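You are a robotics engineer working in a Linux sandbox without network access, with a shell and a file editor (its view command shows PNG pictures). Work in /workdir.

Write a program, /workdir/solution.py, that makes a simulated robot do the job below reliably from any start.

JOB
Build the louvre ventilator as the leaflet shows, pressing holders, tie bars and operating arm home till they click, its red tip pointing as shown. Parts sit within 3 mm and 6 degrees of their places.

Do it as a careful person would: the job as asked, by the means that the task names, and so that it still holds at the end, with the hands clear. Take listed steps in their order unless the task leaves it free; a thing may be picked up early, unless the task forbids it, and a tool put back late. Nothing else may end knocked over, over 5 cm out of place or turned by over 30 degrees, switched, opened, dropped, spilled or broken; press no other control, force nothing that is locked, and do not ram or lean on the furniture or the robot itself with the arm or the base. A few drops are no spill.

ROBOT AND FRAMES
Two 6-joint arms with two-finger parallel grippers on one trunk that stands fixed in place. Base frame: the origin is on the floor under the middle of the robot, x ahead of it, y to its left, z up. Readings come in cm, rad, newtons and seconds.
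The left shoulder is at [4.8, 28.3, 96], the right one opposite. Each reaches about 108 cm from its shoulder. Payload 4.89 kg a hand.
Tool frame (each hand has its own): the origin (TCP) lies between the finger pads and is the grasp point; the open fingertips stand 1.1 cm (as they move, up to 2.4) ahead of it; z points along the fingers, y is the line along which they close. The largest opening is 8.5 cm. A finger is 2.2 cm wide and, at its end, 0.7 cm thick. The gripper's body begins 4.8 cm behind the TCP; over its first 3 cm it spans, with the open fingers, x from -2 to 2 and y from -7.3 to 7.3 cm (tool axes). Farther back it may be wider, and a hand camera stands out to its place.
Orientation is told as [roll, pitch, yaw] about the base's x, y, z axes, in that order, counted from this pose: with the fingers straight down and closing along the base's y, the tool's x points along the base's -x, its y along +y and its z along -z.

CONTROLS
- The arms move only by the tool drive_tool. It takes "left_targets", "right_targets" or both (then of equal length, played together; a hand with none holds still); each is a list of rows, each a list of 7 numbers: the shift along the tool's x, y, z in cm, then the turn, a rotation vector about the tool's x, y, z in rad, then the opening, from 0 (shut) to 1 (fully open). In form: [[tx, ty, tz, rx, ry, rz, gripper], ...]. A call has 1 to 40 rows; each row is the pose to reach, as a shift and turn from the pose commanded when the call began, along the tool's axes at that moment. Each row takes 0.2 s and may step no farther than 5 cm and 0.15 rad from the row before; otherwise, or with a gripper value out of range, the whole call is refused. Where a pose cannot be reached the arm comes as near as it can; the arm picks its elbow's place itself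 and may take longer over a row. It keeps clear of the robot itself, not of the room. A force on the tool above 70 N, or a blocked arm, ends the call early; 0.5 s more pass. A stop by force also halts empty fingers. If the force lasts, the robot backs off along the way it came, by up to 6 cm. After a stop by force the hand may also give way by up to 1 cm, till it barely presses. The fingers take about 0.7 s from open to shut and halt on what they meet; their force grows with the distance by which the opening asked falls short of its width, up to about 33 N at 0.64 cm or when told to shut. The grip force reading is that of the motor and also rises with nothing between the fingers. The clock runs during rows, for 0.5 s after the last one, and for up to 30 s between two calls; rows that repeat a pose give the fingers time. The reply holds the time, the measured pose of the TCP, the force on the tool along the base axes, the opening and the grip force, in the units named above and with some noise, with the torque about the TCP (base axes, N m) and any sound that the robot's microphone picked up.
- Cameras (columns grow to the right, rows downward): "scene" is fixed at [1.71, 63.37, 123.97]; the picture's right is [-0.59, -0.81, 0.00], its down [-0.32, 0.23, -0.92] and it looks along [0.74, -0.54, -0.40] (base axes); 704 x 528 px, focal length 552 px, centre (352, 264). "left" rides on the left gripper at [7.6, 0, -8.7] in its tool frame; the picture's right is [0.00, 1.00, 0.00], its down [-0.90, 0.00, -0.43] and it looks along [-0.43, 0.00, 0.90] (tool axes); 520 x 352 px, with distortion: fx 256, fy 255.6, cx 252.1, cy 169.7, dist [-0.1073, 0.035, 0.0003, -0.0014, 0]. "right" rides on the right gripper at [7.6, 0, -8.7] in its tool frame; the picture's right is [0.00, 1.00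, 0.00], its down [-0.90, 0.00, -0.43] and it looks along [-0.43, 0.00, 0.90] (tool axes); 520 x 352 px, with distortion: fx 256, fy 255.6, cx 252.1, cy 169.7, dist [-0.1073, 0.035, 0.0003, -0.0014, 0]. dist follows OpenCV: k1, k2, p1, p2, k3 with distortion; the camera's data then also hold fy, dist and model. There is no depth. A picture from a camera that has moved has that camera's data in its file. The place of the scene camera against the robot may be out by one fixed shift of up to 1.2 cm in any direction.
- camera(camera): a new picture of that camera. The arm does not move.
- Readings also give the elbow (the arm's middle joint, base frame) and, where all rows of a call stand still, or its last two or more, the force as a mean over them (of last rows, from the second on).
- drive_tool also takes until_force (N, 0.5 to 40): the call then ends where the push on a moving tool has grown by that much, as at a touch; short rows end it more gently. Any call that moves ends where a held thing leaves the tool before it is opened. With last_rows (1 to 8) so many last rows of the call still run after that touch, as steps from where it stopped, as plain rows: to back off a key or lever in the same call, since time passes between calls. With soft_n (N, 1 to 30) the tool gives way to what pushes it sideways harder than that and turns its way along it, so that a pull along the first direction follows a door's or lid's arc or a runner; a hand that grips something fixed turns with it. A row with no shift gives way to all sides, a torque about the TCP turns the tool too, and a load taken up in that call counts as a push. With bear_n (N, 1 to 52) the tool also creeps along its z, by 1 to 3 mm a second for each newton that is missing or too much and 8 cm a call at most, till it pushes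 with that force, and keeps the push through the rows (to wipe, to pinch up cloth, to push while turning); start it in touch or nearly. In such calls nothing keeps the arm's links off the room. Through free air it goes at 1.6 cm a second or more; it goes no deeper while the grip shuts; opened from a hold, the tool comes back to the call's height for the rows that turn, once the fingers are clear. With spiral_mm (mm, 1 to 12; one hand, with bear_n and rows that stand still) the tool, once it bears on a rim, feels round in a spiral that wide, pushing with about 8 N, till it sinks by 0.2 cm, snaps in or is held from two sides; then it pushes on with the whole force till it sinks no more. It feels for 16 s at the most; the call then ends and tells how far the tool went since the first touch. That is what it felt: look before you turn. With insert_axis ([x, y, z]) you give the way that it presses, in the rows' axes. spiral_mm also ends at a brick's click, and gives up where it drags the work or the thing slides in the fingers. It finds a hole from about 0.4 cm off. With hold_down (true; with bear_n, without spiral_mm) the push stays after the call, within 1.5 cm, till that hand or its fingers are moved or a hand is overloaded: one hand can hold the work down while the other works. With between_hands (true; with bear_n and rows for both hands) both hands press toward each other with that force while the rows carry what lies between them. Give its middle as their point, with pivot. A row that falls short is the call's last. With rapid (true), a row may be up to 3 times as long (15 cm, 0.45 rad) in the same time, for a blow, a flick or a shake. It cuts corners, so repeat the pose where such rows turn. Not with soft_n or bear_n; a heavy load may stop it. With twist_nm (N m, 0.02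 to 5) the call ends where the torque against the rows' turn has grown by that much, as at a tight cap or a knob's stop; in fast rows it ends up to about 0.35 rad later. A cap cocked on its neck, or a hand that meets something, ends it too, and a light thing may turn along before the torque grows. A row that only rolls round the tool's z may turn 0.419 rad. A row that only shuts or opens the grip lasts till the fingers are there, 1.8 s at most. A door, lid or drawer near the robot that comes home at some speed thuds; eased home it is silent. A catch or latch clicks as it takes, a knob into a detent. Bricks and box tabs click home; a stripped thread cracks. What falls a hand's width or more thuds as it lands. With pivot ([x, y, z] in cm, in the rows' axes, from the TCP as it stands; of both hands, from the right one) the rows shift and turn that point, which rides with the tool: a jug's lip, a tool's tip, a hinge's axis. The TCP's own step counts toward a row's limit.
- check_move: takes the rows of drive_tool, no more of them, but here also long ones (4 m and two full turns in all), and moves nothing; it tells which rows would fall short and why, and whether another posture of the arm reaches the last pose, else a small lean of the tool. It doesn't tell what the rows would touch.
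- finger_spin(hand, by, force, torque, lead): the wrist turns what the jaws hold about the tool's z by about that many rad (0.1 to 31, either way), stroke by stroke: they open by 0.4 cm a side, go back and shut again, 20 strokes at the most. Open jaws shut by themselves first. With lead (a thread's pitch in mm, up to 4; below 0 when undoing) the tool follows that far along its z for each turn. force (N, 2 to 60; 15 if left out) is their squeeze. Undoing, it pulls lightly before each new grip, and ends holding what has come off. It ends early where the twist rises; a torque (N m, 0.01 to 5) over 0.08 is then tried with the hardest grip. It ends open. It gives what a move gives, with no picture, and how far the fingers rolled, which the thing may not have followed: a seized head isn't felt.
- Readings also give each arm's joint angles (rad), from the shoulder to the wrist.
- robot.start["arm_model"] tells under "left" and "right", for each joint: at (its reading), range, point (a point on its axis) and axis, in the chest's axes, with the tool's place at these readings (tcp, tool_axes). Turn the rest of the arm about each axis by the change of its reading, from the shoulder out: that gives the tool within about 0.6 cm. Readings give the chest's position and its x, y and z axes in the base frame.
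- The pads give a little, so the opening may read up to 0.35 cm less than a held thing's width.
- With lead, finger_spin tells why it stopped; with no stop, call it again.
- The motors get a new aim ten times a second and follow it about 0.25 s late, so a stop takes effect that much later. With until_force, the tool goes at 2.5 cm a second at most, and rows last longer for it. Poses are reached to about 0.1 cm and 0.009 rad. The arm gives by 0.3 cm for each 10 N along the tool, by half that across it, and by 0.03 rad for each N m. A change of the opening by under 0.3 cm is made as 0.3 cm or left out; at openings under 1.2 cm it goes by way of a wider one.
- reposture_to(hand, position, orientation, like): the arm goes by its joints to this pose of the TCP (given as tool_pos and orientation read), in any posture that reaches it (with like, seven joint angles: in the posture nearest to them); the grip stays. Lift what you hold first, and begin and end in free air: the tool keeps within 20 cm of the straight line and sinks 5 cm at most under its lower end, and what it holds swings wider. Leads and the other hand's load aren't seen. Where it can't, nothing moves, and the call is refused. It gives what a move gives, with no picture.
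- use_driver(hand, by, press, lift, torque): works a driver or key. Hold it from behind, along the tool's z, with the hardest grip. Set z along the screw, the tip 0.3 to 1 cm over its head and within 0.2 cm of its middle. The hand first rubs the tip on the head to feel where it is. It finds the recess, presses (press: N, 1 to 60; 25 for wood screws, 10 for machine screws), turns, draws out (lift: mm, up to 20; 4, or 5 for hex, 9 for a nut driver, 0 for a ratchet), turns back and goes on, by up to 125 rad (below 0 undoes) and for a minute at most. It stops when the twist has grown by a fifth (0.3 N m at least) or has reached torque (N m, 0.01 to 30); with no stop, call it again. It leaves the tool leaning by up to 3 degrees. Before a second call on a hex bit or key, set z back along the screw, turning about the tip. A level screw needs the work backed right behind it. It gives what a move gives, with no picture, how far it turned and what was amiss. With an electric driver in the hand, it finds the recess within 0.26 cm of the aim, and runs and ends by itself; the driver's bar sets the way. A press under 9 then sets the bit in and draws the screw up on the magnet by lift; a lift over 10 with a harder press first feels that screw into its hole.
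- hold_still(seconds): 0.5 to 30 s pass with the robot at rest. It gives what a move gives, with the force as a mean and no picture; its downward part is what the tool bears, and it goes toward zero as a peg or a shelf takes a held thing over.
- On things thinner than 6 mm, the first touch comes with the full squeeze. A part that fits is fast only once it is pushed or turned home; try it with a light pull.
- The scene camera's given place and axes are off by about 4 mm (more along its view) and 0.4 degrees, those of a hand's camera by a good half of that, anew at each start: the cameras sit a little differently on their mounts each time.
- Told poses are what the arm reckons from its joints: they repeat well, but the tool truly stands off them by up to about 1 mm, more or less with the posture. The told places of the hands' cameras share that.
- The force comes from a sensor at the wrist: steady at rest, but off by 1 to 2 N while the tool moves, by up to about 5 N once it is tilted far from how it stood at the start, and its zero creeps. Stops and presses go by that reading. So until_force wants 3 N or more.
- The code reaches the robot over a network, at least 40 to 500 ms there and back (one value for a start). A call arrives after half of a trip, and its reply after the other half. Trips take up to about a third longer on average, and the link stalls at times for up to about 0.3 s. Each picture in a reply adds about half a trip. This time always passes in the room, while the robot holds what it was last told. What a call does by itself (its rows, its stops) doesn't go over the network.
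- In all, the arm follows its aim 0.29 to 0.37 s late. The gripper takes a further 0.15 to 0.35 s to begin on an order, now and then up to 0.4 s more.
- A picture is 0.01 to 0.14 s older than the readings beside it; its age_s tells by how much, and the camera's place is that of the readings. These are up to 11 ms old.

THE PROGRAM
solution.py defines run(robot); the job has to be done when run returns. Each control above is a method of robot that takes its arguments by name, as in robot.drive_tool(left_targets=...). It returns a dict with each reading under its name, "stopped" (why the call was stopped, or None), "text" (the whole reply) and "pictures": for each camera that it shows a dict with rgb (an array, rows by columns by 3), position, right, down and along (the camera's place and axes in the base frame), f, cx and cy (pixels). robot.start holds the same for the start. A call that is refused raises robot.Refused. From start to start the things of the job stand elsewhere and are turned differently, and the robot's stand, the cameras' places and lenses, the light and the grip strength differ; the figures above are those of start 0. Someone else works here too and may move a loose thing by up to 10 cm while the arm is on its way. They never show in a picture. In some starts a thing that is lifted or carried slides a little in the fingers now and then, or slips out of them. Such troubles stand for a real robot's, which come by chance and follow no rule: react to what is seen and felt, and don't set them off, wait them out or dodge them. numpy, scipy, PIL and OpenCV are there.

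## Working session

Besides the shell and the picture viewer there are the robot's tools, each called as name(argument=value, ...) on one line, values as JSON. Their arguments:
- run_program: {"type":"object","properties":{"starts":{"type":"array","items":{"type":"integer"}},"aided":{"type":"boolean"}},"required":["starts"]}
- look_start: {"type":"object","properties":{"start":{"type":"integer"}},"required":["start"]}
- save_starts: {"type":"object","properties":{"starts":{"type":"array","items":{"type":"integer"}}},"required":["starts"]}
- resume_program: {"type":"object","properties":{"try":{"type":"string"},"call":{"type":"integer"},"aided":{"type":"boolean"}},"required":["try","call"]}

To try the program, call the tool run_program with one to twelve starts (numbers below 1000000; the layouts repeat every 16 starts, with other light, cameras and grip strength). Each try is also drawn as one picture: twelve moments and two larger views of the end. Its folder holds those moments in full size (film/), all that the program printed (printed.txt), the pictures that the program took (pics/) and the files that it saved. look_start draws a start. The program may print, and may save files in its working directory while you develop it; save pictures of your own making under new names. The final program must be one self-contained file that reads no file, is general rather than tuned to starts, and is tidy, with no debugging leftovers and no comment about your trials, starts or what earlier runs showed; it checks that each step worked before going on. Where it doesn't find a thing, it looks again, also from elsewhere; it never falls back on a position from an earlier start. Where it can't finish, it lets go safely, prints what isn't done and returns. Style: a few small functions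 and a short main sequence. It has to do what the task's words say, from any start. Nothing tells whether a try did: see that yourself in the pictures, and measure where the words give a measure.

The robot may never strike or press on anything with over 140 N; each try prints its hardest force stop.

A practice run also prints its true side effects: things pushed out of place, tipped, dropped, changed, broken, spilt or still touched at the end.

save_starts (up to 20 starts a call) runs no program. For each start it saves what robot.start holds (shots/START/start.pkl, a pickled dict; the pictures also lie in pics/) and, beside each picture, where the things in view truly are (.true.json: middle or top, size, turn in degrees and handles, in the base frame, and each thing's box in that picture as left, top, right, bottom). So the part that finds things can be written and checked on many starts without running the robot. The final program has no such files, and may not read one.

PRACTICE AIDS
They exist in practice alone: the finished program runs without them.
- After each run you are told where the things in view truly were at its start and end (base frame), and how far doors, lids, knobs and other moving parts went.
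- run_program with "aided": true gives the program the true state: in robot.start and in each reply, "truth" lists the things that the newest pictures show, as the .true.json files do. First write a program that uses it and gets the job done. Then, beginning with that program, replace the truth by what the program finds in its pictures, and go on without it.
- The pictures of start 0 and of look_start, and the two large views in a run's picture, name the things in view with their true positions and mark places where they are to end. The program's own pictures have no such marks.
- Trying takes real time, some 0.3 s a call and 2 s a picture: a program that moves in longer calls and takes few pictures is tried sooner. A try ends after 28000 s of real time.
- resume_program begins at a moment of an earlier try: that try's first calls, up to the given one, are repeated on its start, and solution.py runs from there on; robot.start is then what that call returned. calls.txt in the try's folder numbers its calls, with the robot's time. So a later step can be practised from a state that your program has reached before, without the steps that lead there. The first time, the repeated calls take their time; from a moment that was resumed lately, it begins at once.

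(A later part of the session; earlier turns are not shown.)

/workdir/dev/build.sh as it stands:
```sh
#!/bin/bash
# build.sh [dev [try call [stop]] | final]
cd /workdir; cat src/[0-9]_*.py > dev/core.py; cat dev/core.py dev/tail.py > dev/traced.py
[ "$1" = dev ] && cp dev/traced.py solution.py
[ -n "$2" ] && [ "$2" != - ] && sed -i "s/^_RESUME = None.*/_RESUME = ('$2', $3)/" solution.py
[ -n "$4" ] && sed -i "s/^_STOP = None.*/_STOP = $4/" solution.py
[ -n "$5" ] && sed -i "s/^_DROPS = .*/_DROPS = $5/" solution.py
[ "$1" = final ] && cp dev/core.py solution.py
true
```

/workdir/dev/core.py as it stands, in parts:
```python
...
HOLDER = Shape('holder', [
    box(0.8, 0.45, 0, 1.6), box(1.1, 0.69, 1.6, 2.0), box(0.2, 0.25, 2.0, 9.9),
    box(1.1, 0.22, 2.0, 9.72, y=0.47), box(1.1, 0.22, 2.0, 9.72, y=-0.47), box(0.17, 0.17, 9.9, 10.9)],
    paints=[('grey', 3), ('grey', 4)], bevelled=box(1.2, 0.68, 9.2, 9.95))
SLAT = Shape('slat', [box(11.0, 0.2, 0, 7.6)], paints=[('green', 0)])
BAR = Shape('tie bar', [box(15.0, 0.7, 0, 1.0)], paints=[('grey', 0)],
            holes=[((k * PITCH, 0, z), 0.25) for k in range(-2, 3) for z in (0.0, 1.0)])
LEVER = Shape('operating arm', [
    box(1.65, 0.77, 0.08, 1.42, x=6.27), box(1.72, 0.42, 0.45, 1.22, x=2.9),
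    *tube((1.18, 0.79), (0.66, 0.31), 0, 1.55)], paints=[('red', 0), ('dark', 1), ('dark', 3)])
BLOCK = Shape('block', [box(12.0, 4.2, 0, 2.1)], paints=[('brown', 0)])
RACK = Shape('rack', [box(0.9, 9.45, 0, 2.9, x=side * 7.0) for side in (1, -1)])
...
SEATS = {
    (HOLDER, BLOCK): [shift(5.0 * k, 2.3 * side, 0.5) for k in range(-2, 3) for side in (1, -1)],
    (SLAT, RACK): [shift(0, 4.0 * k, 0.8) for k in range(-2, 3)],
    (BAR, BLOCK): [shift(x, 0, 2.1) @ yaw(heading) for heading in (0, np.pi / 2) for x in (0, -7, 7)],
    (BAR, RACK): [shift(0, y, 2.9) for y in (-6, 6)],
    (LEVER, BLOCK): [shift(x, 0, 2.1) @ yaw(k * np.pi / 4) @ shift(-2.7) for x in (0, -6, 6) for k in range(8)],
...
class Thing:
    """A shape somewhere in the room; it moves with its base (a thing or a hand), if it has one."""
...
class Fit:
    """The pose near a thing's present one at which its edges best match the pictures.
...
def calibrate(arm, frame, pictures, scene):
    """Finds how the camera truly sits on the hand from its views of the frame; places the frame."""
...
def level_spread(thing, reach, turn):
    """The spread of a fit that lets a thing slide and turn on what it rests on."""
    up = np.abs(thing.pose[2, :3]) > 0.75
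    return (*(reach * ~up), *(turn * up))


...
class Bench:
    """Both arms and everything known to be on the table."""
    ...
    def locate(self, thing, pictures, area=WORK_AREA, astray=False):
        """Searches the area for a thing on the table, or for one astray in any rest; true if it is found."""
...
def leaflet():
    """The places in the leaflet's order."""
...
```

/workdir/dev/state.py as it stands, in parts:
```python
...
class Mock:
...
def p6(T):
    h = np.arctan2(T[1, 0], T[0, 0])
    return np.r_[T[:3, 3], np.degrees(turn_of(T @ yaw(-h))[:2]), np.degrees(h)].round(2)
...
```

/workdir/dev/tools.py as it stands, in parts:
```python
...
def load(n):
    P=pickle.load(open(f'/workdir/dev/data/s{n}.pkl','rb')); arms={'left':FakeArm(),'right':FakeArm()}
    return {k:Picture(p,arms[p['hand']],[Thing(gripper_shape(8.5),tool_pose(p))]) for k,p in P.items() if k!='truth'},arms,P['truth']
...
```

```bash
cd /workdir && cat src/5_work.py
```

```text
# ---------------------------------------------------------------- taking and setting down

Grasp = collections.namedtuple('Grasp', 'cost hold width lean')
# The arm that sets the part in with that grasp, turned by flip, and the arm and grasp that first take it.
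Plan = collections.namedtuple('Plan', 'arm part grasp flip first_arm first_grasp')
HALF_TURNS = (0.0, np.pi)


def grasp_at(cost, point, width, heading, tilt, lean=0.0):
    """A way to hold a part: the tool's pose in the part's axes, and a lean while closing on it."""
    return Grasp(cost, pose(point) @ yaw(heading) @ pitch(-np.radians(tilt)) @ DOWN, width, np.radians(lean))


def low_grasp(cost, x, width, heading, tilt, lean=0.0, above=0.14):
    """A grasp of a flat part, with the fingertips so far above what it lies on."""
    tip = pitch(-np.radians(tilt))[[0, 2], :3] @ (0, 0, -fingertip(width))
    height = above - tip[1] + 1.1 * abs(np.sin(np.radians(tilt))) + 1.4 * abs(np.sin(np.radians(lean)))
    return grasp_at(cost, (x - 0.55 * tip[0] * np.cos(heading), 0, height), width, heading, tilt, lean)


GRASPS = {
    FRAME: [grasp_at(cost, (x, y, 4.2), width, heading + half_turn, 0) for half_turn in HALF_TURNS
            for cost, x, y, width, heading in ((0, -13.6, 3.35, 1.35, np.pi / 2), (0, -13.6, -3.35, 1.35, np.pi / 2),
                                               (9, 0, 18, 1.94, 0), (9, 0, -18, 1.94, 0))],
    HOLDER: [grasp_at(cost + extra, (0, 0, z), 1.38, heading, tilt) for heading in HALF_TURNS
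             for z, extra in ((8.9, 0), (10.3, 9)) for tilt, cost in ((28, 0), (36, 0.8), (20, 1.2), (44, 2.5))],
    SLAT: [grasp_at(0.35 * abs(x) + abs(tilt) / 15, (x, 0, 6.6), 0.4, heading, tilt)
           for heading in HALF_TURNS for x in (0, -2, 2, -4, 4, -6, 6) for tilt in (0, 10, 20, -15, -30, -40)],
    BAR: [low_grasp(0.3 * abs(x) + (tilt / 25) ** 2 + 0.3 * abs(lean), x, 1.4, heading, tilt, lean)
          for heading in HALF_TURNS for x in PITCH * np.array((-0.5, 0.5, -1.5, 1.5))
          for tilt in (0, 12, 24, -12, -24, -36, -45) for lean in (0, -12, 12)],
    LEVER: [low_grasp((tilt / 10) ** 2, 0, 1.58, heading, tilt, above=0.7)
            for heading in HALF_TURNS for tilt in (0, 12, -12)],
}


def lying_grasps(part):
    """Ways to hold a part near either end, as it lies."""
    way = max(LYING[part.shape], key=lambda way: (part.pose @ inv(way))[2, 2])
    length, width, _ = np.ptp(carry(way, part.shape.points), axis=0)
    grasps = [low_grasp(abs(tilt) / 30, share * length, width, heading, tilt) for heading in HALF_TURNS
              for share in (0.35, -0.35) for tilt in (0, 25, -25, 40, -40, 55)]
    return [grasp._replace(hold=inv(way) @ grasp.hold) for grasp in grasps]


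def flips_of(shape):
    """The turns about the vertical that leave a part as it is."""
    return (0.0,) if shape is LEVER else HALF_TURNS


def closing_pose(part, grasp):
    """Where the tool is when it closes on the part."""
    foot = shift(grasp.hold[0, 3], 0, 0.5)
    return part.pose @ foot @ roll(grasp.lean) @ inv(foot) @ grasp.hold


def lifted(tool, thing, least=0.0):
    """The tool raised so far that the thing, rising with it, clears all that stands on the table."""
    return shift(z=max(least, ABOVE_ALL - thing.outline[:, 2].min())) @ tool


def tool_for(arm, target, height=0.0):
    """The tool's pose that puts the held part at that height over the target."""
    return shift(z=height) @ target @ inv(arm.part.local)


def spare_reach(arm, part, tool):
    """The reach that the arm has to spare with the part in hand, there and lifted."""
    return min(arm.spare(tool), arm.spare(lifted(tool, part, 3.0)))


def meeting(plan):
    """The part's pose when it is passed from hand to hand: both point down and toward each other."""
    first, second = plan.first_grasp.hold, plan.grasp.hold
    up, left = -unit(first[:3, 2] + second[:3, 2]), plan.arm.side * unit(first[:3, 2] - second[:3, 2])
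    turned = pose(turn=Rotation.from_matrix([np.cross(left, up), left, up]).as_rotvec())
    where = shift(68, 0, 100) @ turned @ pose(-(first[:3, 3] + second[:3, 3]) / 2)
    return lifted(shift(z=2) @ where, Thing(plan.part.shape, where))


def can_pass(plan):
    """Whether both hands reach the part at their meeting, clear of each other and of the part."""
    part, hands = Thing(plan.part.shape, meeting(plan)), []
    for arm, grasp in ((plan.first_arm, plan.first_grasp), (plan.arm, plan.grasp)):
        tool = part.pose @ grasp.hold
        hands.append(arm.gripper(tool, grasp.width + 2 * SLACK))
        if min(arm.spare(tool), arm.spare(tool @ shift(z=-14))) < 2 or hands[-1].gap(part, 0.3) < 0.3:
            return False
    return hands[0].gap(hands[1], 0.8) >= 0.8


def ways_to_take(bench, part, arm, grasp):
    """The arms and grasps that get the part into that arm's grasp; one that is not upright is passed over."""
    if part.upright:
        return [(arm, grasp)]
    return [(bench.other(arm), first) for first in lying_grasps(part)
            if -0.4 < first.hold[:3, 2] @ grasp.hold[:3, 2] < 0.5 and not grasp.lean]


def choose(bench, parts, target, may_turn=True):
    """The easiest choice of arm, part and grasp that can both take the part and set it at the target."""
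    shape, options = parts[0].shape, []
    for arm, grasp, flip in itertools.product(bench.arms, GRASPS[shape], flips_of(shape) if may_turn else (0.0,)):
        placed = Thing(shape, target @ yaw(flip))
        end = placed.pose @ grasp.hold
        spare_at_end = spare_reach(arm, placed, end)
        for part in parts if spare_at_end > 0 else ():
            for first_arm, first in ways_to_take(bench, part, arm, grasp):
                start = closing_pose(part, first)
                spare = min(spare_at_end, spare_reach(first_arm, part, start))
                cost = (grasp.cost + first.cost) / 2 + 0.4 * max(0, 5 - spare)
                cost += 0.03 * norm(start[:3, 3] - first_arm.shoulder) + 0.3 * norm(turn_of(end @ inv(DOWN)))
                if spare > 0:
                    options.append((cost, Plan(arm, part, grasp, flip, first_arm, first), start, end))
    for _, plan, start, end in sorted(options, key=lambda option: option[0]):
        others = [thing for thing in bench.things if thing is not plan.part]
        if ((plan.first_arm is plan.arm or can_pass(plan))
                and bench.clearance(plan.first_arm, shift(z=0.4) @ start, plan.first_grasp.width + SLACK, others) > 0.42
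                and bench.clearance(plan.arm, shift(z=1.6 * (shape is LEVER)) @ end, plan.grasp.width + EASE, others) > 0.1):
            return plan
    return None


def look_again(bench, part, picture):
    """Makes sure that a thing, and what it stands on, is where it was."""
    if bench.frame in (part, part.base):
        bench.check_frame(picture)
        return
    if part.base:
        bench.confirm(part.base, [picture], level_spread(part.base, 0.8, 0.05))
    in_slot = part.base and part.shape in (HOLDER, SLAT)
    bench.confirm(part, [picture], level_spread(part, 0.3, 0.02) if in_slot else level_spread(part, 0.8, 0.08))


def grip(arm, part, grasp):
    """Shuts the fingers on the part, which must then be felt between them."""
    miss = inv(arm.pose) @ closing_pose(part, grasp)
    arm.set_opening(0)
    if abs(arm.width - grasp.width) > 0.3:
        arm.set_opening(max(arm.width, grasp.width) + EASE)
        raise Moved(part, 'is not between the fingers')
    arm.part, arm.part_width, arm.origin = part, grasp.width, Thing(part.shape, part.pose, part.base)
    part.put(arm.pose @ pose(miss[:3, 3] * (1, 0, 1), turn_of(miss) * (0, 1, 0)) @ inv(grasp.hold), arm)


def close_on(bench, arm, part, grasp):
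    """Looks at the part once more, comes down round it and grips it."""
    start = closing_pose(part, grasp)
    look_again(bench, part, bench.picture_from(arm, lifted(start, arm.gripper(start, 0), 4.0)))
    start = closing_pose(part, grasp)
    arm.opening = min(FULL_OPENING, grasp.width + SLACK)
    arm.move([shift(z=arm.pose[2, 3] - start[2, 3]) @ start], hold=4)
    if not arm.drive([shift(z=0.5) @ start], until_force=6) or arm.pose[2, 3] > start[2, 3] + 0.8:
        raise Moved(part, 'is in the way of the fingers')
    if part.shape in (BAR, LEVER):
        bench.confirm(part, [bench.picture(arm)], level_spread(part, 0.3, 0.02))
    arm.settle(closing_pose(part, grasp), tolerance=0.08, tries=3)
    grip(arm, part, grasp)


def pass_over(bench, plan):
    """Passes the part from the hand that took it to the other one."""
    giver, taker, part = plan.first_arm, plan.arm, plan.part
    bench.park(taker)
    bench.travel(giver, tool_for(giver, meeting(plan)))
    tool = part.pose @ plan.grasp.hold
    taker.opening = min(FULL_OPENING, plan.grasp.width + 2 * SLACK)
    bench.travel(taker, tool @ shift(z=-14))
    try:
        taker.move([tool @ shift(z=-0.5)], until_force=6)
        taker.settle(tool, tolerance=0.08, tries=3)
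        grip(taker, part, plan.grasp)
        giver.part, taker.origin = None, giver.origin
        giver.set_opening(min(FULL_OPENING, giver.width + 2 * SLACK))
    finally:
        for arm in (taker, giver):
            if not arm.part:
                arm.drive([arm.pose @ shift(z=-14)])
                bench.park(arm)


def take(bench, plan):
    """Grips the part, lifts it clear, and brings it into the hand that is to set it in."""
    arm = plan.first_arm
    close_on(bench, arm, plan.part, plan.first_grasp)
    arm.drive([shift(z=3) @ arm.pose, arm.within_reach(lifted(tool_for(arm, arm.origin.pose), arm.origin))], stride=2.5)
    if arm is not plan.arm:
        pass_over(bench, plan)


def measure_hold(bench, arm, pictures):
    """Corrects how the part sits in the fingers; tells by how much it was off."""
    part, before = arm.part, arm.part.outline
    axes = pose(arm.pose[:3, 3], turn_of(part.pose))
    twist = 0.006 * (part.shape in (SLAT, BAR))
    little = (0, 0.15, 0, 0, 0.03, 0) if part.shape is HOLDER else (0.4, 0.15, 0.3, 0, 0.03, twist)
    kept, slid = (Fit(part, pictures, bench.things, spread, axes=axes) for spread in (little, (1.6, 0.15, 1.6, 0, 0.25, twist)))
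    fit = slid if slid.support > kept.support + 0.05 else kept
    if fit.support < 0.42:
        raise Trouble(f'cannot see how the {part.shape.name} sits in the fingers')
    part.put(fit.pose, arm)
    return norm(part.outline - before, axis=1).max()


def side_steps(radius):
    """Offsets to try in turn when a part catches: none, then all round."""
    return [shift()] + [yaw(k * np.pi / 4) @ shift(radius) @ yaw(-k * np.pi / 4) for k in (0, 4, 2, 6, 1, 5, 3, 7)]


def set_down(bench, arm, seat):
    """Sets the held part down in a seat of its stand, or where else it has lain."""
    bench.travel(arm, lifted(tool_for(arm, seat.pose), seat))
    picture = bench.picture(arm)
    if seat.base:
        bench.confirm(seat.base, [picture], level_spread(seat.base, 0.8, 0.05))
    with contextlib.suppress(Trouble):
        measure_hold(bench, arm, [picture])
    for step in side_steps(0.15):
        goal = step @ seat.pose
        arm.drive([tool_for(arm, goal, 2.8)], until_force=6)
        arm.settle(tool_for(arm, goal, max(2.8, arm.part.pose[2, 3] - goal[2, 3])), tolerance=0.08, tries=3)
        arm.drive([tool_for(arm, goal, -0.2)], stride=0.15, until_force=4)
        if arm.part.pose[2, 3] - goal[2, 3] < 0.7:
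            break
    arm.release(seat.pose, seat.base)


def put_away(bench, arm):
    """Sets the held part down where it came from, or else in a free seat."""
    seats = [arm.origin] * (arm.origin.base is not bench.frame) + bench.free_seats(arm.part)
    for seat, flip in itertools.product(seats, flips_of(arm.part.shape)):
        turned = Thing(seat.shape, seat.pose @ yaw(flip), seat.base)
        hand = arm.gripper(tool_for(arm, turned.pose))
        if (hand.pose[2, 2] < -0.5 and spare_reach(arm, turned, hand.pose) > 0
                and all(hand.gap(thing, 0.1) > 0 for thing in bench.things)):
            return set_down(bench, arm, turned)
    raise Trouble(f'no room to set the {arm.part.shape.name} down')


def nudge(bench, thing, target):
    """Grips a thing where it stands and moves it to the target without lifting it."""
    plan, base, step = choose(bench, [thing], target, may_turn=False), thing.base, inv(thing.pose) @ target
    if plan is None:
        raise Trouble(f'no way to grip the {thing.shape.name}')
    arm = plan.arm
    close_on(bench, arm, thing, plan.grasp)
    goal = arm.origin.pose @ step
    try:
        arm.move([tool_for(arm, goal)], stride=0.4, until_force=30)
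        arm.settle(tool_for(arm, goal), tolerance=0.04)
    finally:
        if arm.part:
            arm.release(goal, base)


# ---------------------------------------------------------------- fitting parts

# view: where, from its seat, the held part is looked at. heights: the heights over its seat at
# which it is felt whether it has caught; the first is just clear. touch: the force that tells so.
# inside: the height under which it has gone in. pressed: where to press it home.
Joint = collections.namedtuple('Joint', 'view heights touch inside pressed')
JOINTS = {
    HOLDER: Joint(shift(z=3.1), (1.95, 1.3, 0.95, 0.6), 10.0, 1.1, [(0, 0, 9.9)]),
    SLAT: Joint(shift(z=10.4), (9.2, 8.75, 8.52, 7.78, 7.55, 7.2, 6.9, 5.6, 4.2, 2.8, 1.4, 0.4, 0.15, -0.05, -0.25),
                2.2, 0.45, []),
    BAR: Joint(shift(-4.5, 0, 4.5), (1.45, 0.9, 0.65, 0.4), 2.6, 0.58,
               [(PITCH * k, 0, 1.0) for k in (0.5, -0.5, 1.5, -1.5)]),
    LEVER: Joint(shift(0, -3, 9.5), (1.6, 0.95, 0.6), 2.6, 0.78, [(0, 0, 1.55)]),
}
OUTWARD_LEAN = 0.004     # the holders lean apart by a hair, which lets the slats in more easily
PIN = (0, 0, 10.4)


class Place:
    """Where a part belongs, in the frame's axes; holders are the places that it rests in.

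    chosen is the part that has been taken for it, part the same once it is home.
    """

    def __init__(self, name, shape, local, holders=()):
        self.name, self.shape, self.local, self.holders = name, shape, local, holders
        self.chosen = self.part = None

    def target(self, frame):
        """The place as the frame lies now, lined up with the pins of its holders."""
        nominal = frame.pose @ self.local
        if not self.holders or not all(holder.part for holder in self.holders):
            return nominal
        along, across, _ = np.transpose([carry(inv(nominal) @ holder.part.pose, PIN) for holder in self.holders])
        return nominal @ pose((along.mean(), across.mean(), 0), (0, 0, np.polyfit(along, across, 1)[0]))

    def lean(self, frame):
        """How far the pin of the holder in this place stands off where it should."""
        return norm((carry(self.part.pose, PIN) - carry(self.target(frame), PIN))[:2])


def leaflet():
    """The places in the leaflet's order."""
    holders = [Place(f'holder {k + 1}', HOLDER, shift(x, y, 0.6) @ pitch(np.sign(x) * OUTWARD_LEAN))
               for k, (x, y) in enumerate(SOCKETS)]
    rows = holders[:5], holders[5:]
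    slats = [Place(f'slat {k + 1}', SLAT, shift(0, SOCKETS[k][1], 2.6), pair) for k, pair in enumerate(zip(*rows))]
    bars = [Place(f'{name} tie bar', BAR, shift(x, 0, 10.5) @ yaw(np.pi / 2), row)
            for name, x, row in zip(('far', 'near'), (ROW, -ROW), rows)]
    return [*holders, *slats, *bars, Place('operating arm', LEVER, shift(*TAB, 3.65))]


def straighten(bench, holders, tolerance):
    """Measures how the holders lean, and sets those upright that lean by more than the tolerance."""
    for last in (False, False, False, True):
        middle = np.mean([carry(holder.part.pose, (0, 0, 7)) for holder in holders], axis=0)
        pictures = bench.views_of(middle, 27)
        bench.check_frame(pictures[1])
        pictures = [bench.placed_by_frame(picture) for picture in pictures]
        for holder in holders:
            with contextlib.suppress(Moved):
                bench.confirm(holder.part, pictures, (0, 0, 0, 0.05, 0.05, 0), holder.part.pose)
        crooked = [holder for holder in holders if holder.lean(bench.frame) > tolerance]
        if last or not crooked:
            return
        for holder in crooked:
            nudge(bench, holder.part, holder.target(bench.frame))


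def line_up(bench, plan, place, watched):
    """Looks at the held part beside its place until it rests there; gives the pose that it is to take."""
    arm, view = plan.arm, JOINTS[place.shape].view
    for _ in range(4):
        goal = tool_for(arm, view @ place.target(bench.frame) @ yaw(plan.flip))
        climb = goal[2, 3] - arm.pose[2, 3]
        arrived = arm.drive([shift(z=climb) @ arm.pose, goal] if climb > 1 else [goal], until_force=6)
        if not arrived:
            arm.rise(1.5)
        if measure_hold(bench, arm, bench.look_at_work(arm, watched)) < 0.35 and arrived:
            return place.target(bench.frame) @ yaw(plan.flip)
    raise Trouble(f'the {place.shape.name} does not come to rest over its place')


def feel_in(arm, goal):
    """Lowers the part into its place until it meets something; gives the load on the free hand."""
    shape = arm.part.shape
    joint, ends = JOINTS[shape], carry(arm.part.local, [shape.low.min(0), shape.high.max(0)])
    clear = arm.drive([tool_for(arm, goal, height) for height in (joint.view[2, 3], joint.heights[0] + 0.7)], until_force=6)
    rest = arm.load
    for height in joint.heights if clear else ():
        if height == joint.heights[0]:
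            arm.settle(tool_for(arm, goal, height), ends, 0.1, 3)
        else:
            arm.drive([tool_for(arm, goal, height)], stride=0.3)
        push = arm.load - rest
        if push[2] > joint.touch or shape is SLAT and abs(push[4]) > 0.2:
            break
    return rest


def push_down(arm, goal, rest, limit, lowest):
    """Pushes straight down in small steps until a click, the force limit or the lowest height."""
    clicks = arm.clicks
    while arm.clicks == clicks and arm.load[2] - rest[2] < limit and arm.pose[2, 3] > lowest:
        level = shift(z=arm.pose[2, 3] - goal[2, 3]) @ goal
        if not arm.drive([shift(z=-0.35) @ between(arm.pose, level, 0.7)], stride=0.2):
            return
    arm.drive([shift(z=max(0, arm.load[2] - rest[2] - 2) / 18) @ arm.pose])


def bring_in(bench, plan, place, watched):
    """Sets the held part into its place, stepping aside whenever it catches; gives the tool's pose there."""
    arm, joint, along = plan.arm, JOINTS[place.shape], 0.0
    for step in side_steps(0.1):
        goal = (shift(along) if place.shape is SLAT else step) @ line_up(bench, plan, place, watched)
        clicks, rest = arm.clicks, feel_in(arm, goal)
        if place.shape in (HOLDER, BAR) and arm.clicks == clicks and arm.part.pose[2, 3] - goal[2, 3] < joint.inside:
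            push_down(arm, tool_for(arm, goal), rest, 28, tool_for(arm, goal)[2, 3] - 0.6)
        if arm.clicks > clicks or arm.part.pose[2, 3] - goal[2, 3] < joint.inside:
            return tool_for(arm, goal)
        push = arm.load - rest
        along -= 0.06 * np.sign(arm.pose[0, 3] - goal[0, 3] - 100 * push[4] / max(push[2], 1))
    raise Trouble(f'the {place.shape.name} does not go in')


def press_home(arm, part, tool):
    """Presses the part down with the shut fingers, holding the hand as it did when placing it."""
    shut = arm.gripper(pose(turn=turn_of(tool)), 0).outline
    tips, clicks = shut[shut[:, 2] < shut[:, 2].min() + 0.1].mean(0), arm.clicks
    for spot in JOINTS[part.shape].pressed:
        goal = pose(carry(part.pose, spot) - tips, turn_of(tool))
        if arm.spare(goal) > 0 and arm.clicks == clicks:
            arm.opening = 1.3
            arm.drive([shift(z=arm.pose[2, 3] - goal[2, 3]) @ goal], hold=6)
            arm.drive([shift(z=0.5) @ goal], until_force=6)
            arm.set_opening(0)
            push_down(arm, goal, arm.load, 52, goal[2, 3] - 1.2)
            arm.withdraw()


def is_seated(bench, part, place, pictures):
    """Measures where the released part is; true if that is its place."""
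    spread = {HOLDER: (0, 0, 0, 0.04, 0.04, 0), SLAT: (0.3, 0.2, 1.0, 0, 0.04, 0),
              BAR: (0.3, 0.3, 1.0, 0, 0.05, 0.01), LEVER: (0.2, 0.2, 1.0, 0, 0.06, 0.08)}[part.shape]
    bench.confirm(part, pictures, spread, part.pose)
    return abs(part.pose[2, 3] - place.target(bench.frame)[2, 3]) < 0.22


def lay_aside(bench, part):
    """Takes a part off the frame and sets it down on a stand."""
    for seat in bench.free_seats(part):
        plan = choose(bench, [part], seat.pose)
        if plan:
            take(bench, plan)
            return set_down(bench, plan.arm, Thing(seat.shape, seat.pose @ yaw(plan.flip), seat.base))
    raise Trouble(f'no room to set the {part.shape.name} down')


def install(bench, plan, place):
    """Fits the held part, lets go, and checks that it is home."""
    arm, part = plan.arm, plan.part
    on_view = Thing(part.shape, JOINTS[part.shape].view @ place.target(bench.frame) @ yaw(plan.flip))
    bench.travel(arm, lifted(tool_for(arm, on_view.pose), on_view))
    bench.check_frame(bench.picture(arm))
    tools = [arm.pose, tool_for(arm, on_view.pose), tool_for(arm, place.target(bench.frame) @ yaw(plan.flip))]
    watched, clicks = bench.post_watcher(arm, on_view, tools), arm.clicks
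    tool = bring_in(bench, plan, place, watched)
    arm.release(place.target(bench.frame), bench.frame)
    if arm.clicks == clicks:
        press_home(arm, part, tool)
    place.part = part if arm.clicks > clicks else None
    arm.set_opening(FULL_OPENING)
    seated = is_seated(bench, part, place, bench.look_at_work(arm, watched))
    if seated and part.shape is SLAT:
        place.part = part
    if place.part is None:
        lay_aside(bench, part)
        if seated and part.shape in (BAR, LEVER):
            part.put(part.pose @ inv(LYING[part.shape][0]) @ LYING[part.shape][2], part.base)
            raise Trouble(f'the {place.name} goes in without a click; it may be upside down')
        raise Trouble(f'the {place.name} is not home')


# ---------------------------------------------------------------- the job

def clear_up(bench):
    """Takes the hands up, finds again what is missing, and puts away what a hand still holds."""
    for arm in bench.arms:
        arm.withdraw(0.5 + 2 * bool(arm.part))
    for thing in list(bench.missing):
        if thing.base not in bench.arms and all(thing is not place.part for place in bench.places):
            bench.find_again(thing)
        bench.missing.remove(thing)
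    for arm in bench.arms:
        if arm.part:
            put_away(bench, arm)


def fetch(bench, place):
    """Takes a part for the place; if no hand can bring one there at once, by way of a stand."""
    target = place.target(bench.frame)
    parts = [place.chosen] if place.chosen else [
        thing for thing in bench.things if thing.shape is place.shape and thing.base is not bench.frame]
    plan = choose(bench, parts, target)
    for seat in () if plan else bench.free_seats(Thing(place.shape, target)):
        first = choose(bench, [seat], target) and choose(bench, parts, seat.pose)
        if first:
            place.chosen = first.part
            take(bench, first)
            set_down(bench, first.arm, Thing(seat.shape, seat.pose @ yaw(first.flip), seat.base))
            plan = choose(bench, [first.part], target)
            break
    if plan is None:
        raise Trouble(f'no way to bring a part to the place of the {place.name}')
    place.chosen = plan.part
    take(bench, plan)
    return plan


def is_over(part, frame):
    return (np.abs(carry(inv(frame.pose), part.outline)) < FRAME.high.max(0))[:, :2].all(1).any()


def fill(bench, place, attempt):
    """Builds in the part for one place."""
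    if place.part:
        return
    if place.chosen and is_over(place.chosen, bench.frame):
        lay_aside(bench, place.chosen)
    if place.holders:
        straighten(bench, place.holders, 0.12 - 0.01 * attempt)
    install(bench, fetch(bench, place), place)


def in_easy_reach(bench, place):
    placed = Thing(place.shape, place.target(bench.frame))
    return any(spare_reach(arm, placed, placed.pose @ grasp.hold) > 3.5
               for arm in bench.arms for grasp in GRASPS[place.shape])


def draw_frame_nearer(bench, attempt):
    """Slides the frame toward the robot if a place on it is hard to reach."""
    if not all(in_easy_reach(bench, place) for place in bench.places):
        nudge(bench, bench.frame, shift(-4.3) @ bench.frame.pose)


def persist(bench, step, *arguments):
    """Carries out a step, and after a trouble clears up and begins it anew."""
    for attempt in range(7):
        try:
            clear_up(bench)
            return step(bench, *arguments, attempt)
        except Trouble as trouble:
            print(f'Trouble: {trouble}.')
            if isinstance(trouble, Moved) and trouble.thing not in bench.missing:
                bench.missing.append(trouble.thing)
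    raise Trouble('it does not work')


def run(robot):
    bench = Bench(robot, leaflet())
    try:
        bench.survey()
        persist(bench, draw_frame_nearer)
        for place in bench.places:
            persist(bench, fill, place)
    except Trouble as trouble:
        print(f'Stopped: {trouble}. Not done:', ', '.join(place.name for place in bench.places if not place.part))
        bench.missing.clear()
        with contextlib.suppress(Trouble):
            clear_up(bench)
    for arm in bench.arms:
        with contextlib.suppress(Trouble):
            bench.park(arm)
```

```bash
cd /workdir && cat dev/tail.py dev/tools.py dev/ed.py dev/state.py dev/tr.sh; ls dev/data; cat dev/t8.py; nproc
```

```text
# ================================================================ DEV TAIL
import pickle as _pickle, time as _time, traceback as _tb
np.set_printoptions(precision=2, suppress=True, linewidth=200)
_LOG = []
_STATE = {'n': 0, 'truth': None, 't': 0}
_HOOKS = []


def _log(*a):
    _LOG.append(f"[{_STATE['n']}] " + ' '.join(str(x) for x in a))


def _p6(T):
    h = np.arctan2(T[1, 0], T[0, 0])
    return np.r_[T[:3, 3], np.degrees(turn_of(T @ yaw(-h))[:2]), np.degrees(h)].round(2)


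class _Recorder:
    def __init__(s, robot):
        s.robot, s.start, s.Refused, s.rec = robot, robot.start, robot.Refused, []

    def __getattr__(s, name):
        def call(**kw):
            r = getattr(s.robot, name)(**kw)
            _STATE['n'] += 1
            _STATE['t'] = r.get('t', _STATE['t'])
            if r.get('truth'):
                _STATE['truth'] = r['truth']
            lite = dict(r)
            lite['pictures'] = {k: {a: b for a, b in v.items() if a != 'rgb'} for k, v in (r.get('pictures') or {}).items()}
            s.rec.append((name, kw, lite))
            if name != 'camera':
                for line in r['text'].splitlines():
                    if line.startswith('heard') or 'reach' in line or 'short' in line:
                        _log('   TEXT', line[:200])
            return r
        return call


def _wrap(owner, name, after):
    plain = getattr(owner, name) if not isinstance(owner, dict) else owner[name]

    def wrapped(*a, **k):
        t0 = _time.process_time()
        try:
            r = plain(*a, **k)
        except Trouble as e:
            _log('!!', name, type(e).__name__, e)
            raise
        after(r, _time.process_time() - t0, *a, **k)
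        return r
    if isinstance(owner, dict):
        owner[name] = wrapped
    else:
        setattr(owner, name, wrapped)


_fit_init = Fit.__init__


def _fit(self, thing, pictures, scene, spread, members=(), axes=None):
    before = thing.pose
    _fit_init(self, thing, pictures, scene, spread, members, axes)
    tr = ''
    if _STATE['truth'] and thing.shape in (HOLDER, SLAT, BAR):
        mid = carry(self.pose, (0, 0, {HOLDER: 5.5, SLAT: 3.8, BAR: 0.5}[thing.shape]))
        near = [x for x in _STATE['truth'] if norm(x['centre'] - mid) < 2.2 and x['name'].endswith(thing.shape.name)]
        tr = near and f"ERR {(mid - near[0]['centre']).round(2)} {near[0]['tilt']}" or ''
    if self.support > 0.5 or len(pictures) < 3 or thing.base: _log('   fit', thing.shape.name, f'p{len(self.views)}/{len(pictures)} n{self.count} s{self.support:.2f} w{self.weakest:.2f}',
         _p6(self.pose), 'd', np.r_[self.pose[:3, 3] - before[:3, 3], np.degrees(turn_of(self.pose @ inv(before)))].round(2), tr)
    for hook in _HOOKS:
        hook(self, thing, pictures, scene, members)


Fit.__init__ = _fit


def _drove(r, dt, arm, poses, *a, **k):
    _log('  drive', arm.name[0], _p6(arm.pose @ inv(DOWN)), 'miss', (arm.pose[:3, 3] - poses[-1][:3, 3]).round(2), 'F', arm.load[:3].round(1), arm.load[3:].round(2),
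         f'w {arm.width:.2f}', arm.stopped or '')


_wrap(Arm, 'drive', _drove)
_G = globals()
_wrap(_G, 'choose', lambda r, dt, *a, **k: _log('choose', r and (r.arm.name, _p6(r.part.pose), 'hold', _p6(r.grasp.hold @ inv(DOWN)), round(r.flip, 1), *((r.first_arm.name, _p6(r.part.pose @ r.first_grasp.hold @ inv(DOWN))) if r.first_arm is not r.arm else ())), f'{dt:.1f}s'))
for _n in ('take', 'line_up', 'feel_in', 'push_down', 'set_down', 'nudge', 'straighten', 'pass_over', 'lay_aside', 'put_away', 'bring_in', 'press_home', 'is_seated', 'measure_hold', 'calibrate'):
    if _n in _G:
        _wrap(_G, _n, lambda r, dt, *a, _n=_n, **k: _log(' ' + _n, r if isinstance(r, (bool, float, np.bool_)) else '', f'{dt:.1f}s'))
_wrap(_G, 'fill', lambda r, dt, bench, place, attempt: _log('FILLED', place.name, _p6(place.part.pose), f"t {_STATE['t']:.0f}"))
_wrap(Bench, 'locate', lambda r, dt, bench, thing, *a, **k: _log(' locate', thing.shape.name, r, _p6(thing.pose), f'{dt:.1f}s'))
_wrap(Bench, 'post_watcher', lambda r, dt, *a, **k: _log(' watcher', r, f'{dt:.1f}s'))
_wrap(Bench, 'seen_seated', lambda r, dt, bench, thing, *a, **k: _log(' seen_seated', r, _p6(thing.pose), f'{dt:.1f}s'))
_SHAPES = {s.name: s for s in (FRAME, HOLDER, SLAT, BAR, LEVER, BLOCK, RACK)}


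def _dump(bench, places):
    ix = lambda t: None if t is None else bench.things.index(t)
    return dict(things=[(t.shape.name, t.local, ix(t.base)) for t in bench.things], frame=ix(bench.frame),
                mounts=[a.mount for a in bench.arms], parts=[ix(p.part) for p in places], far=bench.far_limit)


def _restore(bench, places, d):
    bench.things = [Thing(_SHAPES[n], T) for n, T, _ in d['things']]
    for t, (_, _, b) in zip(bench.things, d['things']):
        t.base = None if b is None else bench.things[b]
    bench.frame, bench.far_limit = bench.things[d['frame']], d['far']
    for a, m in zip(bench.arms, d['mounts']):
        a.mount, a.opening = m, min(a.width, 8.5)
    for p, k in zip(places, d['parts']):
        p.part = None if k is None else bench.things[k]


_DUMPS = {}
_RESUME = None  # RESUME
_STOP = None  # STOP
_DROPS = []  # DROPS
_plain_fill, _plain_survey, _plain_install = fill, Bench.survey, install


def install(bench, plan, place):
    arm, part = plan.arm, plan.part
    if not _DROPS or _DROPS[0][0] != part.shape.name:
        return _plain_install(bench, plan, place)
    _, fraction, turn = _DROPS.pop(0)
    on_view = Thing(part.shape, JOINTS[part.shape].view @ place.target(bench.frame) @ yaw(plan.flip))
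    way = bench.route(arm, arm.within_reach(lifted(tool_for(arm, on_view.pose), on_view)))
    bench.travel(arm, way[int(fraction * (len(way) - 1))])
    if turn:
        arm.drive([tool_for(arm, part.pose @ roll(np.radians(turn)))])
    _log('DROP', _p6(part.pose))
    arm.part = None
    part.put(part.pose, None)
    arm.set_opening(5.0)
    if turn:
        arm.drive([shift(z=5) @ pose(arm.pose[:3, 3]) @ DOWN])
    raise Moved(part, 'was dropped on purpose')


def fill(bench, place, attempt):
    if not place.part and not attempt:
        _DUMPS[_STATE['n']] = _dump(bench, bench.places)
    if place.part or _STOP is not None and bench.places.index(place) >= _STOP:
        return
    _plain_fill(bench, place, attempt)


def _survey(bench):
    if _RESUME is None:
        return _plain_survey(bench)
    _STATE['n'] = _RESUME[1]
    _restore(bench, bench.places, _pickle.load(open(f'/workdir/runs/{_RESUME[0]}/states.pkl', 'rb'))[_RESUME[1]])


Bench.survey = _survey
_plain_draw = draw_frame_nearer


def draw_frame_nearer(*a):
    if _RESUME is None:
        _plain_draw(*a)


_run = run


def run(robot):
    rec = _Recorder(robot)
    t0 = _time.time()
    try:
        _run(rec)
    except Exception:
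        _log(_tb.format_exc())
        print(_tb.format_exc()[-700:])
    finally:
        print(f"calls {_STATE['n']} t {_STATE['t']:.0f} real {_time.time() - t0:.0f} cpu {_time.process_time():.0f}")
        open('trace.txt', 'w').write('\n'.join(_LOG) + '\n')
        if type(robot).__name__ != 'Replay':
            start = dict(robot.start)
            start.pop('pictures', None)
            _pickle.dump((start, rec.rec), open('record.pkl', 'wb'))
            _pickle.dump(_DUMPS, open('states.pkl', 'wb'))
import pickle,time,sys,numpy as np,cv2
import core as C
from core import *
from show import montage
np.set_printoptions(precision=3,suppress=True,linewidth=160)
class FakeArm:
    def __init__(s): s.mount=np.eye(4)
def tool_pose(p):
    T=np.eye(4);T[:3,:3]=p['tool_R'];T[:3,3]=p['tool_p'];return T
def load(n):
    P=pickle.load(open(f'/workdir/dev/data/s{n}.pkl','rb')); arms={'left':FakeArm(),'right':FakeArm()}
    return {k:Picture(p,arms[p['hand']],[Thing(gripper_shape(8.5),tool_pose(p))]) for k,p in P.items() if k!='truth'},arms,P['truth']
def draw(pic,things,scene=(),scale=2,crop=None,gain=None,mask=False):
    rgb=pic.rgb*(gain or 150/np.percentile(pic.rgb,85))
    im=cv2.resize(np.clip(rgb,0,255).astype(np.uint8),None,fx=scale,fy=scale,interpolation=cv2.INTER_CUBIC)
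    for t in things:
        X=t.outline; v=pic.shows(X,{*things,*scene}) if t not in pic.grippers else (X-pic.pose[:3,3])@pic.pose[:3,2]>2
        for a in pic.project(X[v]): cv2.circle(im,tuple(np.round((a+.5)*scale-.5).astype(int).tolist()),1,(0,255,0) if t not in pic.grippers else (255,255,0),-1)
    if crop is not None: im=im[max(0,crop[1])*scale:crop[3]*scale,max(0,crop[0])*scale:crop[2]*scale]
    return im[::-1,::-1].copy()
def xyy(T): return np.array([*T[:3,3],np.degrees(np.arctan2(T[1,0],T[0,0]))]).round(2).tolist()
def masked(pic):
    u,v=np.meshgrid(np.arange(0,520,2),np.arange(0,352,2)); uv=np.stack([u,v],-1).reshape(-1,1,2).astype(float)
    K=np.array([[pic.focal[0],0,pic.centre[0]],[0,pic.focal[1],pic.centre[1]],[0,0,1]])
    n=cv2.undistortPoints(uv,K,pic.lens).reshape(-1,2); X=carry(pic.pose,np.c_[n,np.ones(len(n))]*40)
    m=~pic.shows(X).reshape(u.shape).repeat(2,0).repeat(2,1)
    im=np.clip(pic.rgb*2.0,0,255); im[m]=im[m]*0.7+(70,0,70); return im.astype(np.uint8)[::-1,::-1]
def calibrated(n):
    P,arms,truth=load(n)
    S=[p for k,p in P.items() if k[1] in 'ABCD']
    frame=Thing(FRAME,np.eye(4)); T=search(frame,[],S,WORK_AREA,np.eye(4),1)[0][1]
    frame.put(T@yaw(np.pi*(T[0,0]<0)),None)
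    for h in 'lr':
        V=[p for k,p in P.items() if k[0]==h and k[1] in 'kCD']; calibrate(V[0].arm,frame,V,[])
    return P,S,frame,truth
def sub(path, old, new, n=1):
    path='/workdir/'+path
    s=open(path).read(); assert s.count(old)>=1, (path, old[:60]); open(path,'w').write(s.replace(old,new) if n==0 else s.replace(old,new,n))
def cut(path, a, b, new):
    path='/workdir/'+path
    s=open(path).read(); i=s.index(a); j=s.index(b,i) if b else len(s); open(path,'w').write(s[:i]+new+s[j:])
S,V,A,B,W,T='src/1_shapes.py','src/2_vision.py','src/3_arms.py','src/4_bench.py','src/5_work.py','dev/tail.py'
"""state(TRY, call) -> bench, places from a run's states.pkl"""
import sys,pickle,numpy as np
sys.path.insert(0,'/workdir/dev')
import core
from core import *
np.set_printoptions(precision=2, suppress=True, linewidth=200)
class Mock:
    def __init__(s): s.start=pickle.load(open('/workdir/shots/0/start.pkl','rb'))
SH={s.name: s for s in (FRAME, HOLDER, SLAT, BAR, LEVER, BLOCK, RACK)}
def p6(T):
    h = np.arctan2(T[1, 0], T[0, 0])
    return np.r_[T[:3, 3], np.degrees(turn_of(T @ yaw(-h))[:2]), np.degrees(h)].round(2)
def state(tr,call=None):
    D=pickle.load(open(f'/workdir/runs/{tr}/states.pkl','rb')); d=D[max(D) if call is None else call]
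    places=leaflet(); b=Bench(Mock(),places)
    b.things=[Thing(SH[n],T) for n,T,_ in d['things']]
    for t,(_,_,k) in zip(b.things,d['things']): t.base=None if k is None else b.things[k]
    b.frame,b.far_limit=b.things[d['frame']],d['far']
    for a,m in zip(b.arms,d['mounts']): a.mount=m; a.pose=a.parking; a.width=8.5
    for p,k in zip(places,d['parts']): p.part=None if k is None else b.things[k]
    return b,places
#!/bin/bash
# tr.sh TRY from to [grep pattern]
d=$(ls -d /workdir/runs/$1* | tail -1)
awk -v a=$2 -v b=$3 '{n=substr($1,2)+0; if ($1 !~ /^\[/ || (n>=a && n<=b)) print}' $d/trace.txt | sed 's/  */ /g; s/\[ /[/g; s/ \]/]/g; s/; the commanded pose is now the measured one//; s/(the readings are from after the stop)//' | grep -E "${4:-.}" | cut -c1-${5:-200}
fits015.pkl
fits019.pkl
lay0.pkl
lay1.pkl
lay10.pkl
lay11.pkl
lay12.pkl
lay13.pkl
lay14.pkl
lay15.pkl
lay2.pkl
lay3.pkl
lay4.pkl
lay5.pkl
lay6.pkl
lay7.pkl
lay8.pkl
lay9.pkl
s1.pkl
s13.pkl
s15.pkl
s3.pkl
s6.pkl
s7.pkl
s9.pkl
from tools import *
ims=[]
for n in (1,3,6,15):
    P,arms,truth=load(n); S=[p for k,p in P.items() if k[1] in 'ABCD']
    area=(48,118,-70,70)
    im=np.dstack([plan_view(S,area,TABLE,lambda p,px,c=c: sample(p.rgb[...,c],px)) for c in range(3)])
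    im=np.clip(im*170/np.percentile(im,90),0,255).astype(np.uint8)
    im=cv2.resize(im,None,fx=1.6,fy=1.6)[::-1,::-1].copy()
    for x in range(50,118,10):
        r=int(im.shape[0]-(x-48)/CELL*1.6); cv2.line(im,(0,r),(14,r),(255,0,0),1); cv2.line(im,(300,r),(340,r),(255,0,0),1); cv2.putText(im,str(x),(16,r+4),0,.4,(255,0,0))
    ims.append(im)
montage(ims,2,1,'/workdir/view/a.png')
2
```

```bash
cd /workdir/dev && ./build.sh && cat > t9.py <<'EOF'
from tools import *
from state import Mock,p6
import sys
for n in map(int,sys.argv[1:]):
    P,arms,truth=load(n)
    S=[p for k,p in P.items() if k[1] in 'ABCD']
    b=Bench(Mock(),leaflet())
    t0=time.process_time()
    print(n,'frame',b.locate(b.frame,S),p6(b.frame.pose),round(time.process_time()-t0,1))
    for h in 'lr':
        V=[p for k,p in P.items() if k[0]==h and k[1] in 'kCD']; calibrate(V[0].arm,b.frame,V,[])
    for shape, stand in ((HOLDER, Thing(BLOCK, np.eye(4))), (SLAT, Thing(RACK, np.eye(4)))):
        b.things += [Thing(shape, seat, stand) for seat in SEATS[shape, stand.shape]]
        t0=time.process_time()
        print('  ',stand.shape.name,b.locate(stand,S),p6(stand.pose),round(time.process_time()-t0,1))
    for shape in (LEVER,BAR,BAR):
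        t=Thing(shape,np.eye(4)); t0=time.process_time()
        r=b.locate(t,S); f=Fit(t,S,b.things,level_spread(t,0.3,0.02))
        print('  ',shape.name,r,p6(t.pose),round(f.support,2),round(time.process_time()-t0,1))
    print('   truth',[(x['name'],np.round(x['centre'],1).tolist()) for x in truth if 'bar' in x['name']])
EOF
(python t9.py 1 3 6 7 > /tmp/a.txt 2>&1 & python t9.py 9 13 15 > /tmp/b.txt 2>&1; wait; cat /tmp/a.txt /tmp/b.txt)
```

```text
1 frame True [76.86  5.12 74.    0.    0.    0.08] 4.3
   block True [ 80.76 -21.96  74.     0.     0.   177.05] 4.4
   rack True [77.   40.26 74.    0.    0.   10.33] 2.3
   operating arm True [ 58.92 -27.85  74.     0.     0.    65.66] 0.72 1.4
   tie bar True [ 86.89 -39.38  74.     0.     0.   167.48] 0.76 1.4
   tie bar True [ 97.47 -31.26  74.     0.     0.    -0.06] 0.7 1.4
   truth [('tie bar', [97.5, -31.3, 74.5])]
3 frame True [82.04 -5.13 74.    0.    0.   -0.14] 4.2
   block True [ 83.71 -33.47  74.     0.     0.   174.57] 3.8
   rack True [ 89.36  31.62  74.     0.     0.   164.67] 2.3
   operating arm True [ 65.56 -28.35  74.     0.     0.   -70.01] 0.8 1.7
   tie bar True [ 91.02 -48.76  74.     0.     0.     9.03] 0.87 1.1
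   tie bar True [ 83.27 -42.53  74.     0.     0.   176.52] 0.87 1.2
   truth [('tie bar', [83.2, -42.5, 74.5])]
6 frame True [81.95 15.11 74.    0.    0.    0.01] 4.4
   block True [ 85.25 -10.6   74.     0.     0.   176.2 ] 4.2
   rack True [84.68 46.77 74.    0.    0.    4.77] 2.1
   operating arm True [  69.74   -8.7    74.      0.      0.   -109.16] 0.76 1.6
   tie bar True [ 81.02 -37.52  74.     0.     0.    28.84] 0.84 1.4
   tie bar True [106.52 -23.21  74.     0.     0.   173.82] 0.79 1.3
   truth [('tie bar', [106.6, -23.2, 74.5])]
7 frame True [81.98  0.08 74.    0.    0.    0.24] 4.6
   block True [ 86.56 -28.    74.     0.     0.     4.32] 4.7
   rack True [80.69 33.59 74.    0.    0.    4.01] 2.7
   operating arm True [ 63.77 -30.35  74.     0.     0.   -69.68] 0.74 1.9
   tie bar True [ 93.36 -47.35  74.     0.     0.   162.47] 0.78 1.5
   tie bar True [ 87.25 -36.9   74.     0.     0.     0.46] 0.78 1.3
   truth [('tie bar', [87.2, -36.9, 74.5])]
9 frame True [77.09 -0.2  74.    0.    0.   -0.07] 4.2
   block True [ 79.33 -27.77  74.     0.     0.     1.65] 4.1
   rack True [70.41 35.15 74.    0.    0.    6.13] 2.2
   operating arm True [ 62.72 -31.5   74.     0.     0.    87.14] 0.77 1.5
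   tie bar True [ 98.99 -15.24  74.     0.     0.    84.86] 0.88 1.3
   tie bar True [ 75.31 -45.99  74.     0.     0.   134.8 ] 0.82 1.3
   truth [('tie bar', [75.3, -46.0, 74.5])]
13 frame True [76.7   4.95 74.    0.    0.   -0.27] 4.2
   block True [ 82.37 -21.36  74.     0.     0.     4.11] 4.1
   rack True [ 78.97  41.9   74.     0.     0.   147.44] 2.1
   operating arm True [ 66.91 -45.98  74.     0.     0.   149.17] 0.73 1.4
   tie bar True [ 77.05 -36.98  74.     0.     0.     0.15] 0.82 1.3
   tie bar True [ 74.28 -32.17  74.     0.     0.   174.3 ] 0.8 1.4
   truth [('tie bar', [74.3, -32.2, 74.5])]
15 frame True [86.77  9.91 74.    0.    0.   -0.13] 4.2
   block True [ 90.5  -19.    74.     0.     0.     1.83] 3.4
   rack True [86.27 47.24 74.    0.    0.   30.47] 2.1
   operating arm True [ 74.75 -23.85  74.     0.     0.   127.35] 0.76 1.6
   tie bar True [ 85.56 -39.49  74.     0.     0.     1.73] 0.84 1.3
   tie bar True [ 84.4  -29.81  74.     0.     0.   175.57] 0.83 1.5
   truth [('tie bar', [84.4, -29.8, 74.5])]
```

```bash
cd /workdir && dev/build.sh dev && grep -n "^_RESUME\|^_STOP\|^_DROPS" solution.py
```

```text
1586:_RESUME = None  # RESUME
1587:_STOP = None  # STOP
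1588:_DROPS = []  # DROPS
```

run_program(starts=[33], aided=true)

```text
start 33: the program ran to its end; ended at 1560 s after 689 calls; force stops 0; side effects: none; picture: runs/027_start33/film.png
truly, at the start (base frame, cm): frosted slat middle [75.6, 48.1, 78.6], turned -80.0 degrees; frosted slat middle [76.3, 44.2, 78.6], turned -80.0 degrees; frosted slat middle [77.1, 40.2, 78.6], turned -80.0 degrees; frosted slat middle [77.8, 36.3, 78.6], turned -80.0 degrees; frosted slat middle [78.5, 32.4, 78.6], turned -80.0 degrees; blade holder middle [70.9, -19.2, 80.0], turned -93.0 degrees; blade holder middle [70.7, -23.8, 80.0], turned -93.0 degrees; blade holder middle [75.9, -19.4, 80.0], turned -93.0 degrees; blade holder middle [75.7, -24.0, 80.0], turned -93.0 degrees; blade holder middle [80.9, -19.7, 80.0], turned -93.0 degrees; blade holder middle [80.7, -24.3, 80.0], turned -93.0 degrees; blade holder middle [85.9, -19.9, 80.0], turned -93.0 degrees; blade holder middle [85.7, -24.5, 80.0], turned -93.0 degrees; blade holder middle [90.9, -20.2, 80.0], turned -93.0 degrees; blade holder middle [90.7, -24.8, 80.0], turned -93.0 degrees; tie bar middle [97.5, -31.3, 74.5], turned 0.0 degrees
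truly, at the end (base frame, cm): frosted slat middle [77.0, 18.3, 80.4], turned -90.0 degrees; frosted slat middle [77.0, 11.7, 80.4], turned -90.0 degrees; frosted slat middle [77.0, 4.9, 80.4], turned -90.0 degrees; frosted slat middle [77.0, -1.8, 80.4], turned -90.0 degrees; frosted slat middle [77.0, -8.4, 80.4], turned -90.0 degrees; blade holder middle [88.3, 18.3, 80.1], turned -90.0 degrees; blade holder middle [88.3, 11.6, 80.1], turned -90.0 degrees; blade holder middle [88.3, -1.8, 80.1], turned -90.0 degrees; blade holder middle [88.2, 4.9, 80.1], turned -90.0 degrees; blade holder middle [65.7, 18.4, 80.1], turned -90.0 degrees; blade holder middle [88.2, -8.5, 80.1], turned -90.0 degrees; blade holder middle [65.6, 5.0, 80.1], turned -90.0 degrees; blade holder middle [65.6, 11.7, 80.1], turned -90.0 degrees; blade holder middle [65.6, -8.4, 80.1], turned -90.0 degrees; blade holder middle [65.7, -1.7, 80.1], turned -90.0 degrees; tie bar middle [65.6, 5.0, 84.9], turned 90.0 degrees
calls 689 t 1560 real 1406 cpu 48
```

```bash
cd /workdir && ls runs | tail -3 && dev/tr.sh 027 0 9999 'FILLED|!!|nudge|locate' 150; cat runs/027_start33/printed.txt
```

```text
026_start30
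026_start31
027_start33
[18] locate frame True [76.48 4.81 74. 0. 0. -0.02] 4.1s
[40] locate block True [80.7 -22.06 74. 0. 0. 177.13] 3.8s
[40] locate rack True [77. 40.17 74. 0. 0. 10.31] 1.9s
[40] locate operating arm True [58.87 -28.04 74. 0. 0. 66.45] 1.3s
[40] locate tie bar True [86.87 -39.53 74. 0. 0. 167.62] 1.0s
[40] locate tie bar True [97.44 -31.39 74. 0. 0. 0.07] 1.0s
[70] FILLED holder 1 [88.29 18.3 74.6 -0.04 0.28 0.09] t 179
[100] FILLED holder 2 [88.29 11.61 74.6 -0.06 0.08 0.09] t 247
[131] FILLED holder 3 [88.27 4.88 74.6 -0. 0.54 0.09] t 318
[158] FILLED holder 4 [88.25 -1.82 74.6 -0.04 0.62 0.09] t 374
[185] FILLED holder 5 [88.24 -8.53 74.6 0.08 0.44 0.09] t 429
[216] FILLED holder 6 [65.72 18.25 74.6 -0.19 0.08 0.09] t 497
[244] FILLED holder 7 [65.7 11.57 74.6 -0.07 0.02 0.09] t 557
[273] FILLED holder 8 [65.69 4.83 74.6 0.01 0.05 0.09] t 616
[300] FILLED holder 9 [65.64 -1.84 74.6 0.04 -0.13 0.09] t 673
[328] FILLED holder 10 [65.54 -8.49 74.6 -0.01 0.08 -0.09] t 730
[371] FILLED slat 1 [77.01 18.28 76.55 -0. -0.15 -0.07] t 824
[414] FILLED slat 2 [76.97 11.67 76.54 -0. -0.16 -0.1] t 919
[457] FILLED slat 3 [76.94 4.83 76.57 0. 0.04 -0.07] t 1015
[501] FILLED slat 4 [76.95 -1.85 76.62 0. 0.13 -0.04] t 1118
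[546] FILLED slat 5 [76.92 -8.56 76.58 -0. -0.22 -0.07] t 1223
[585] FILLED far tie bar [88.24 4.89 84.41 -0.24 0. 90.01] t 1311
[601] nudge 0.4s
[613] nudge 0.5s
[651] FILLED near tie bar [65.64 4.89 84.44 -0.09 0. 90.04] t 1468
[686] FILLED operating arm [71.86 -13.11 77.7 -0. -0.65 -0.32] t 1547
calls 689 t 1560 real 1406 cpu 48
```

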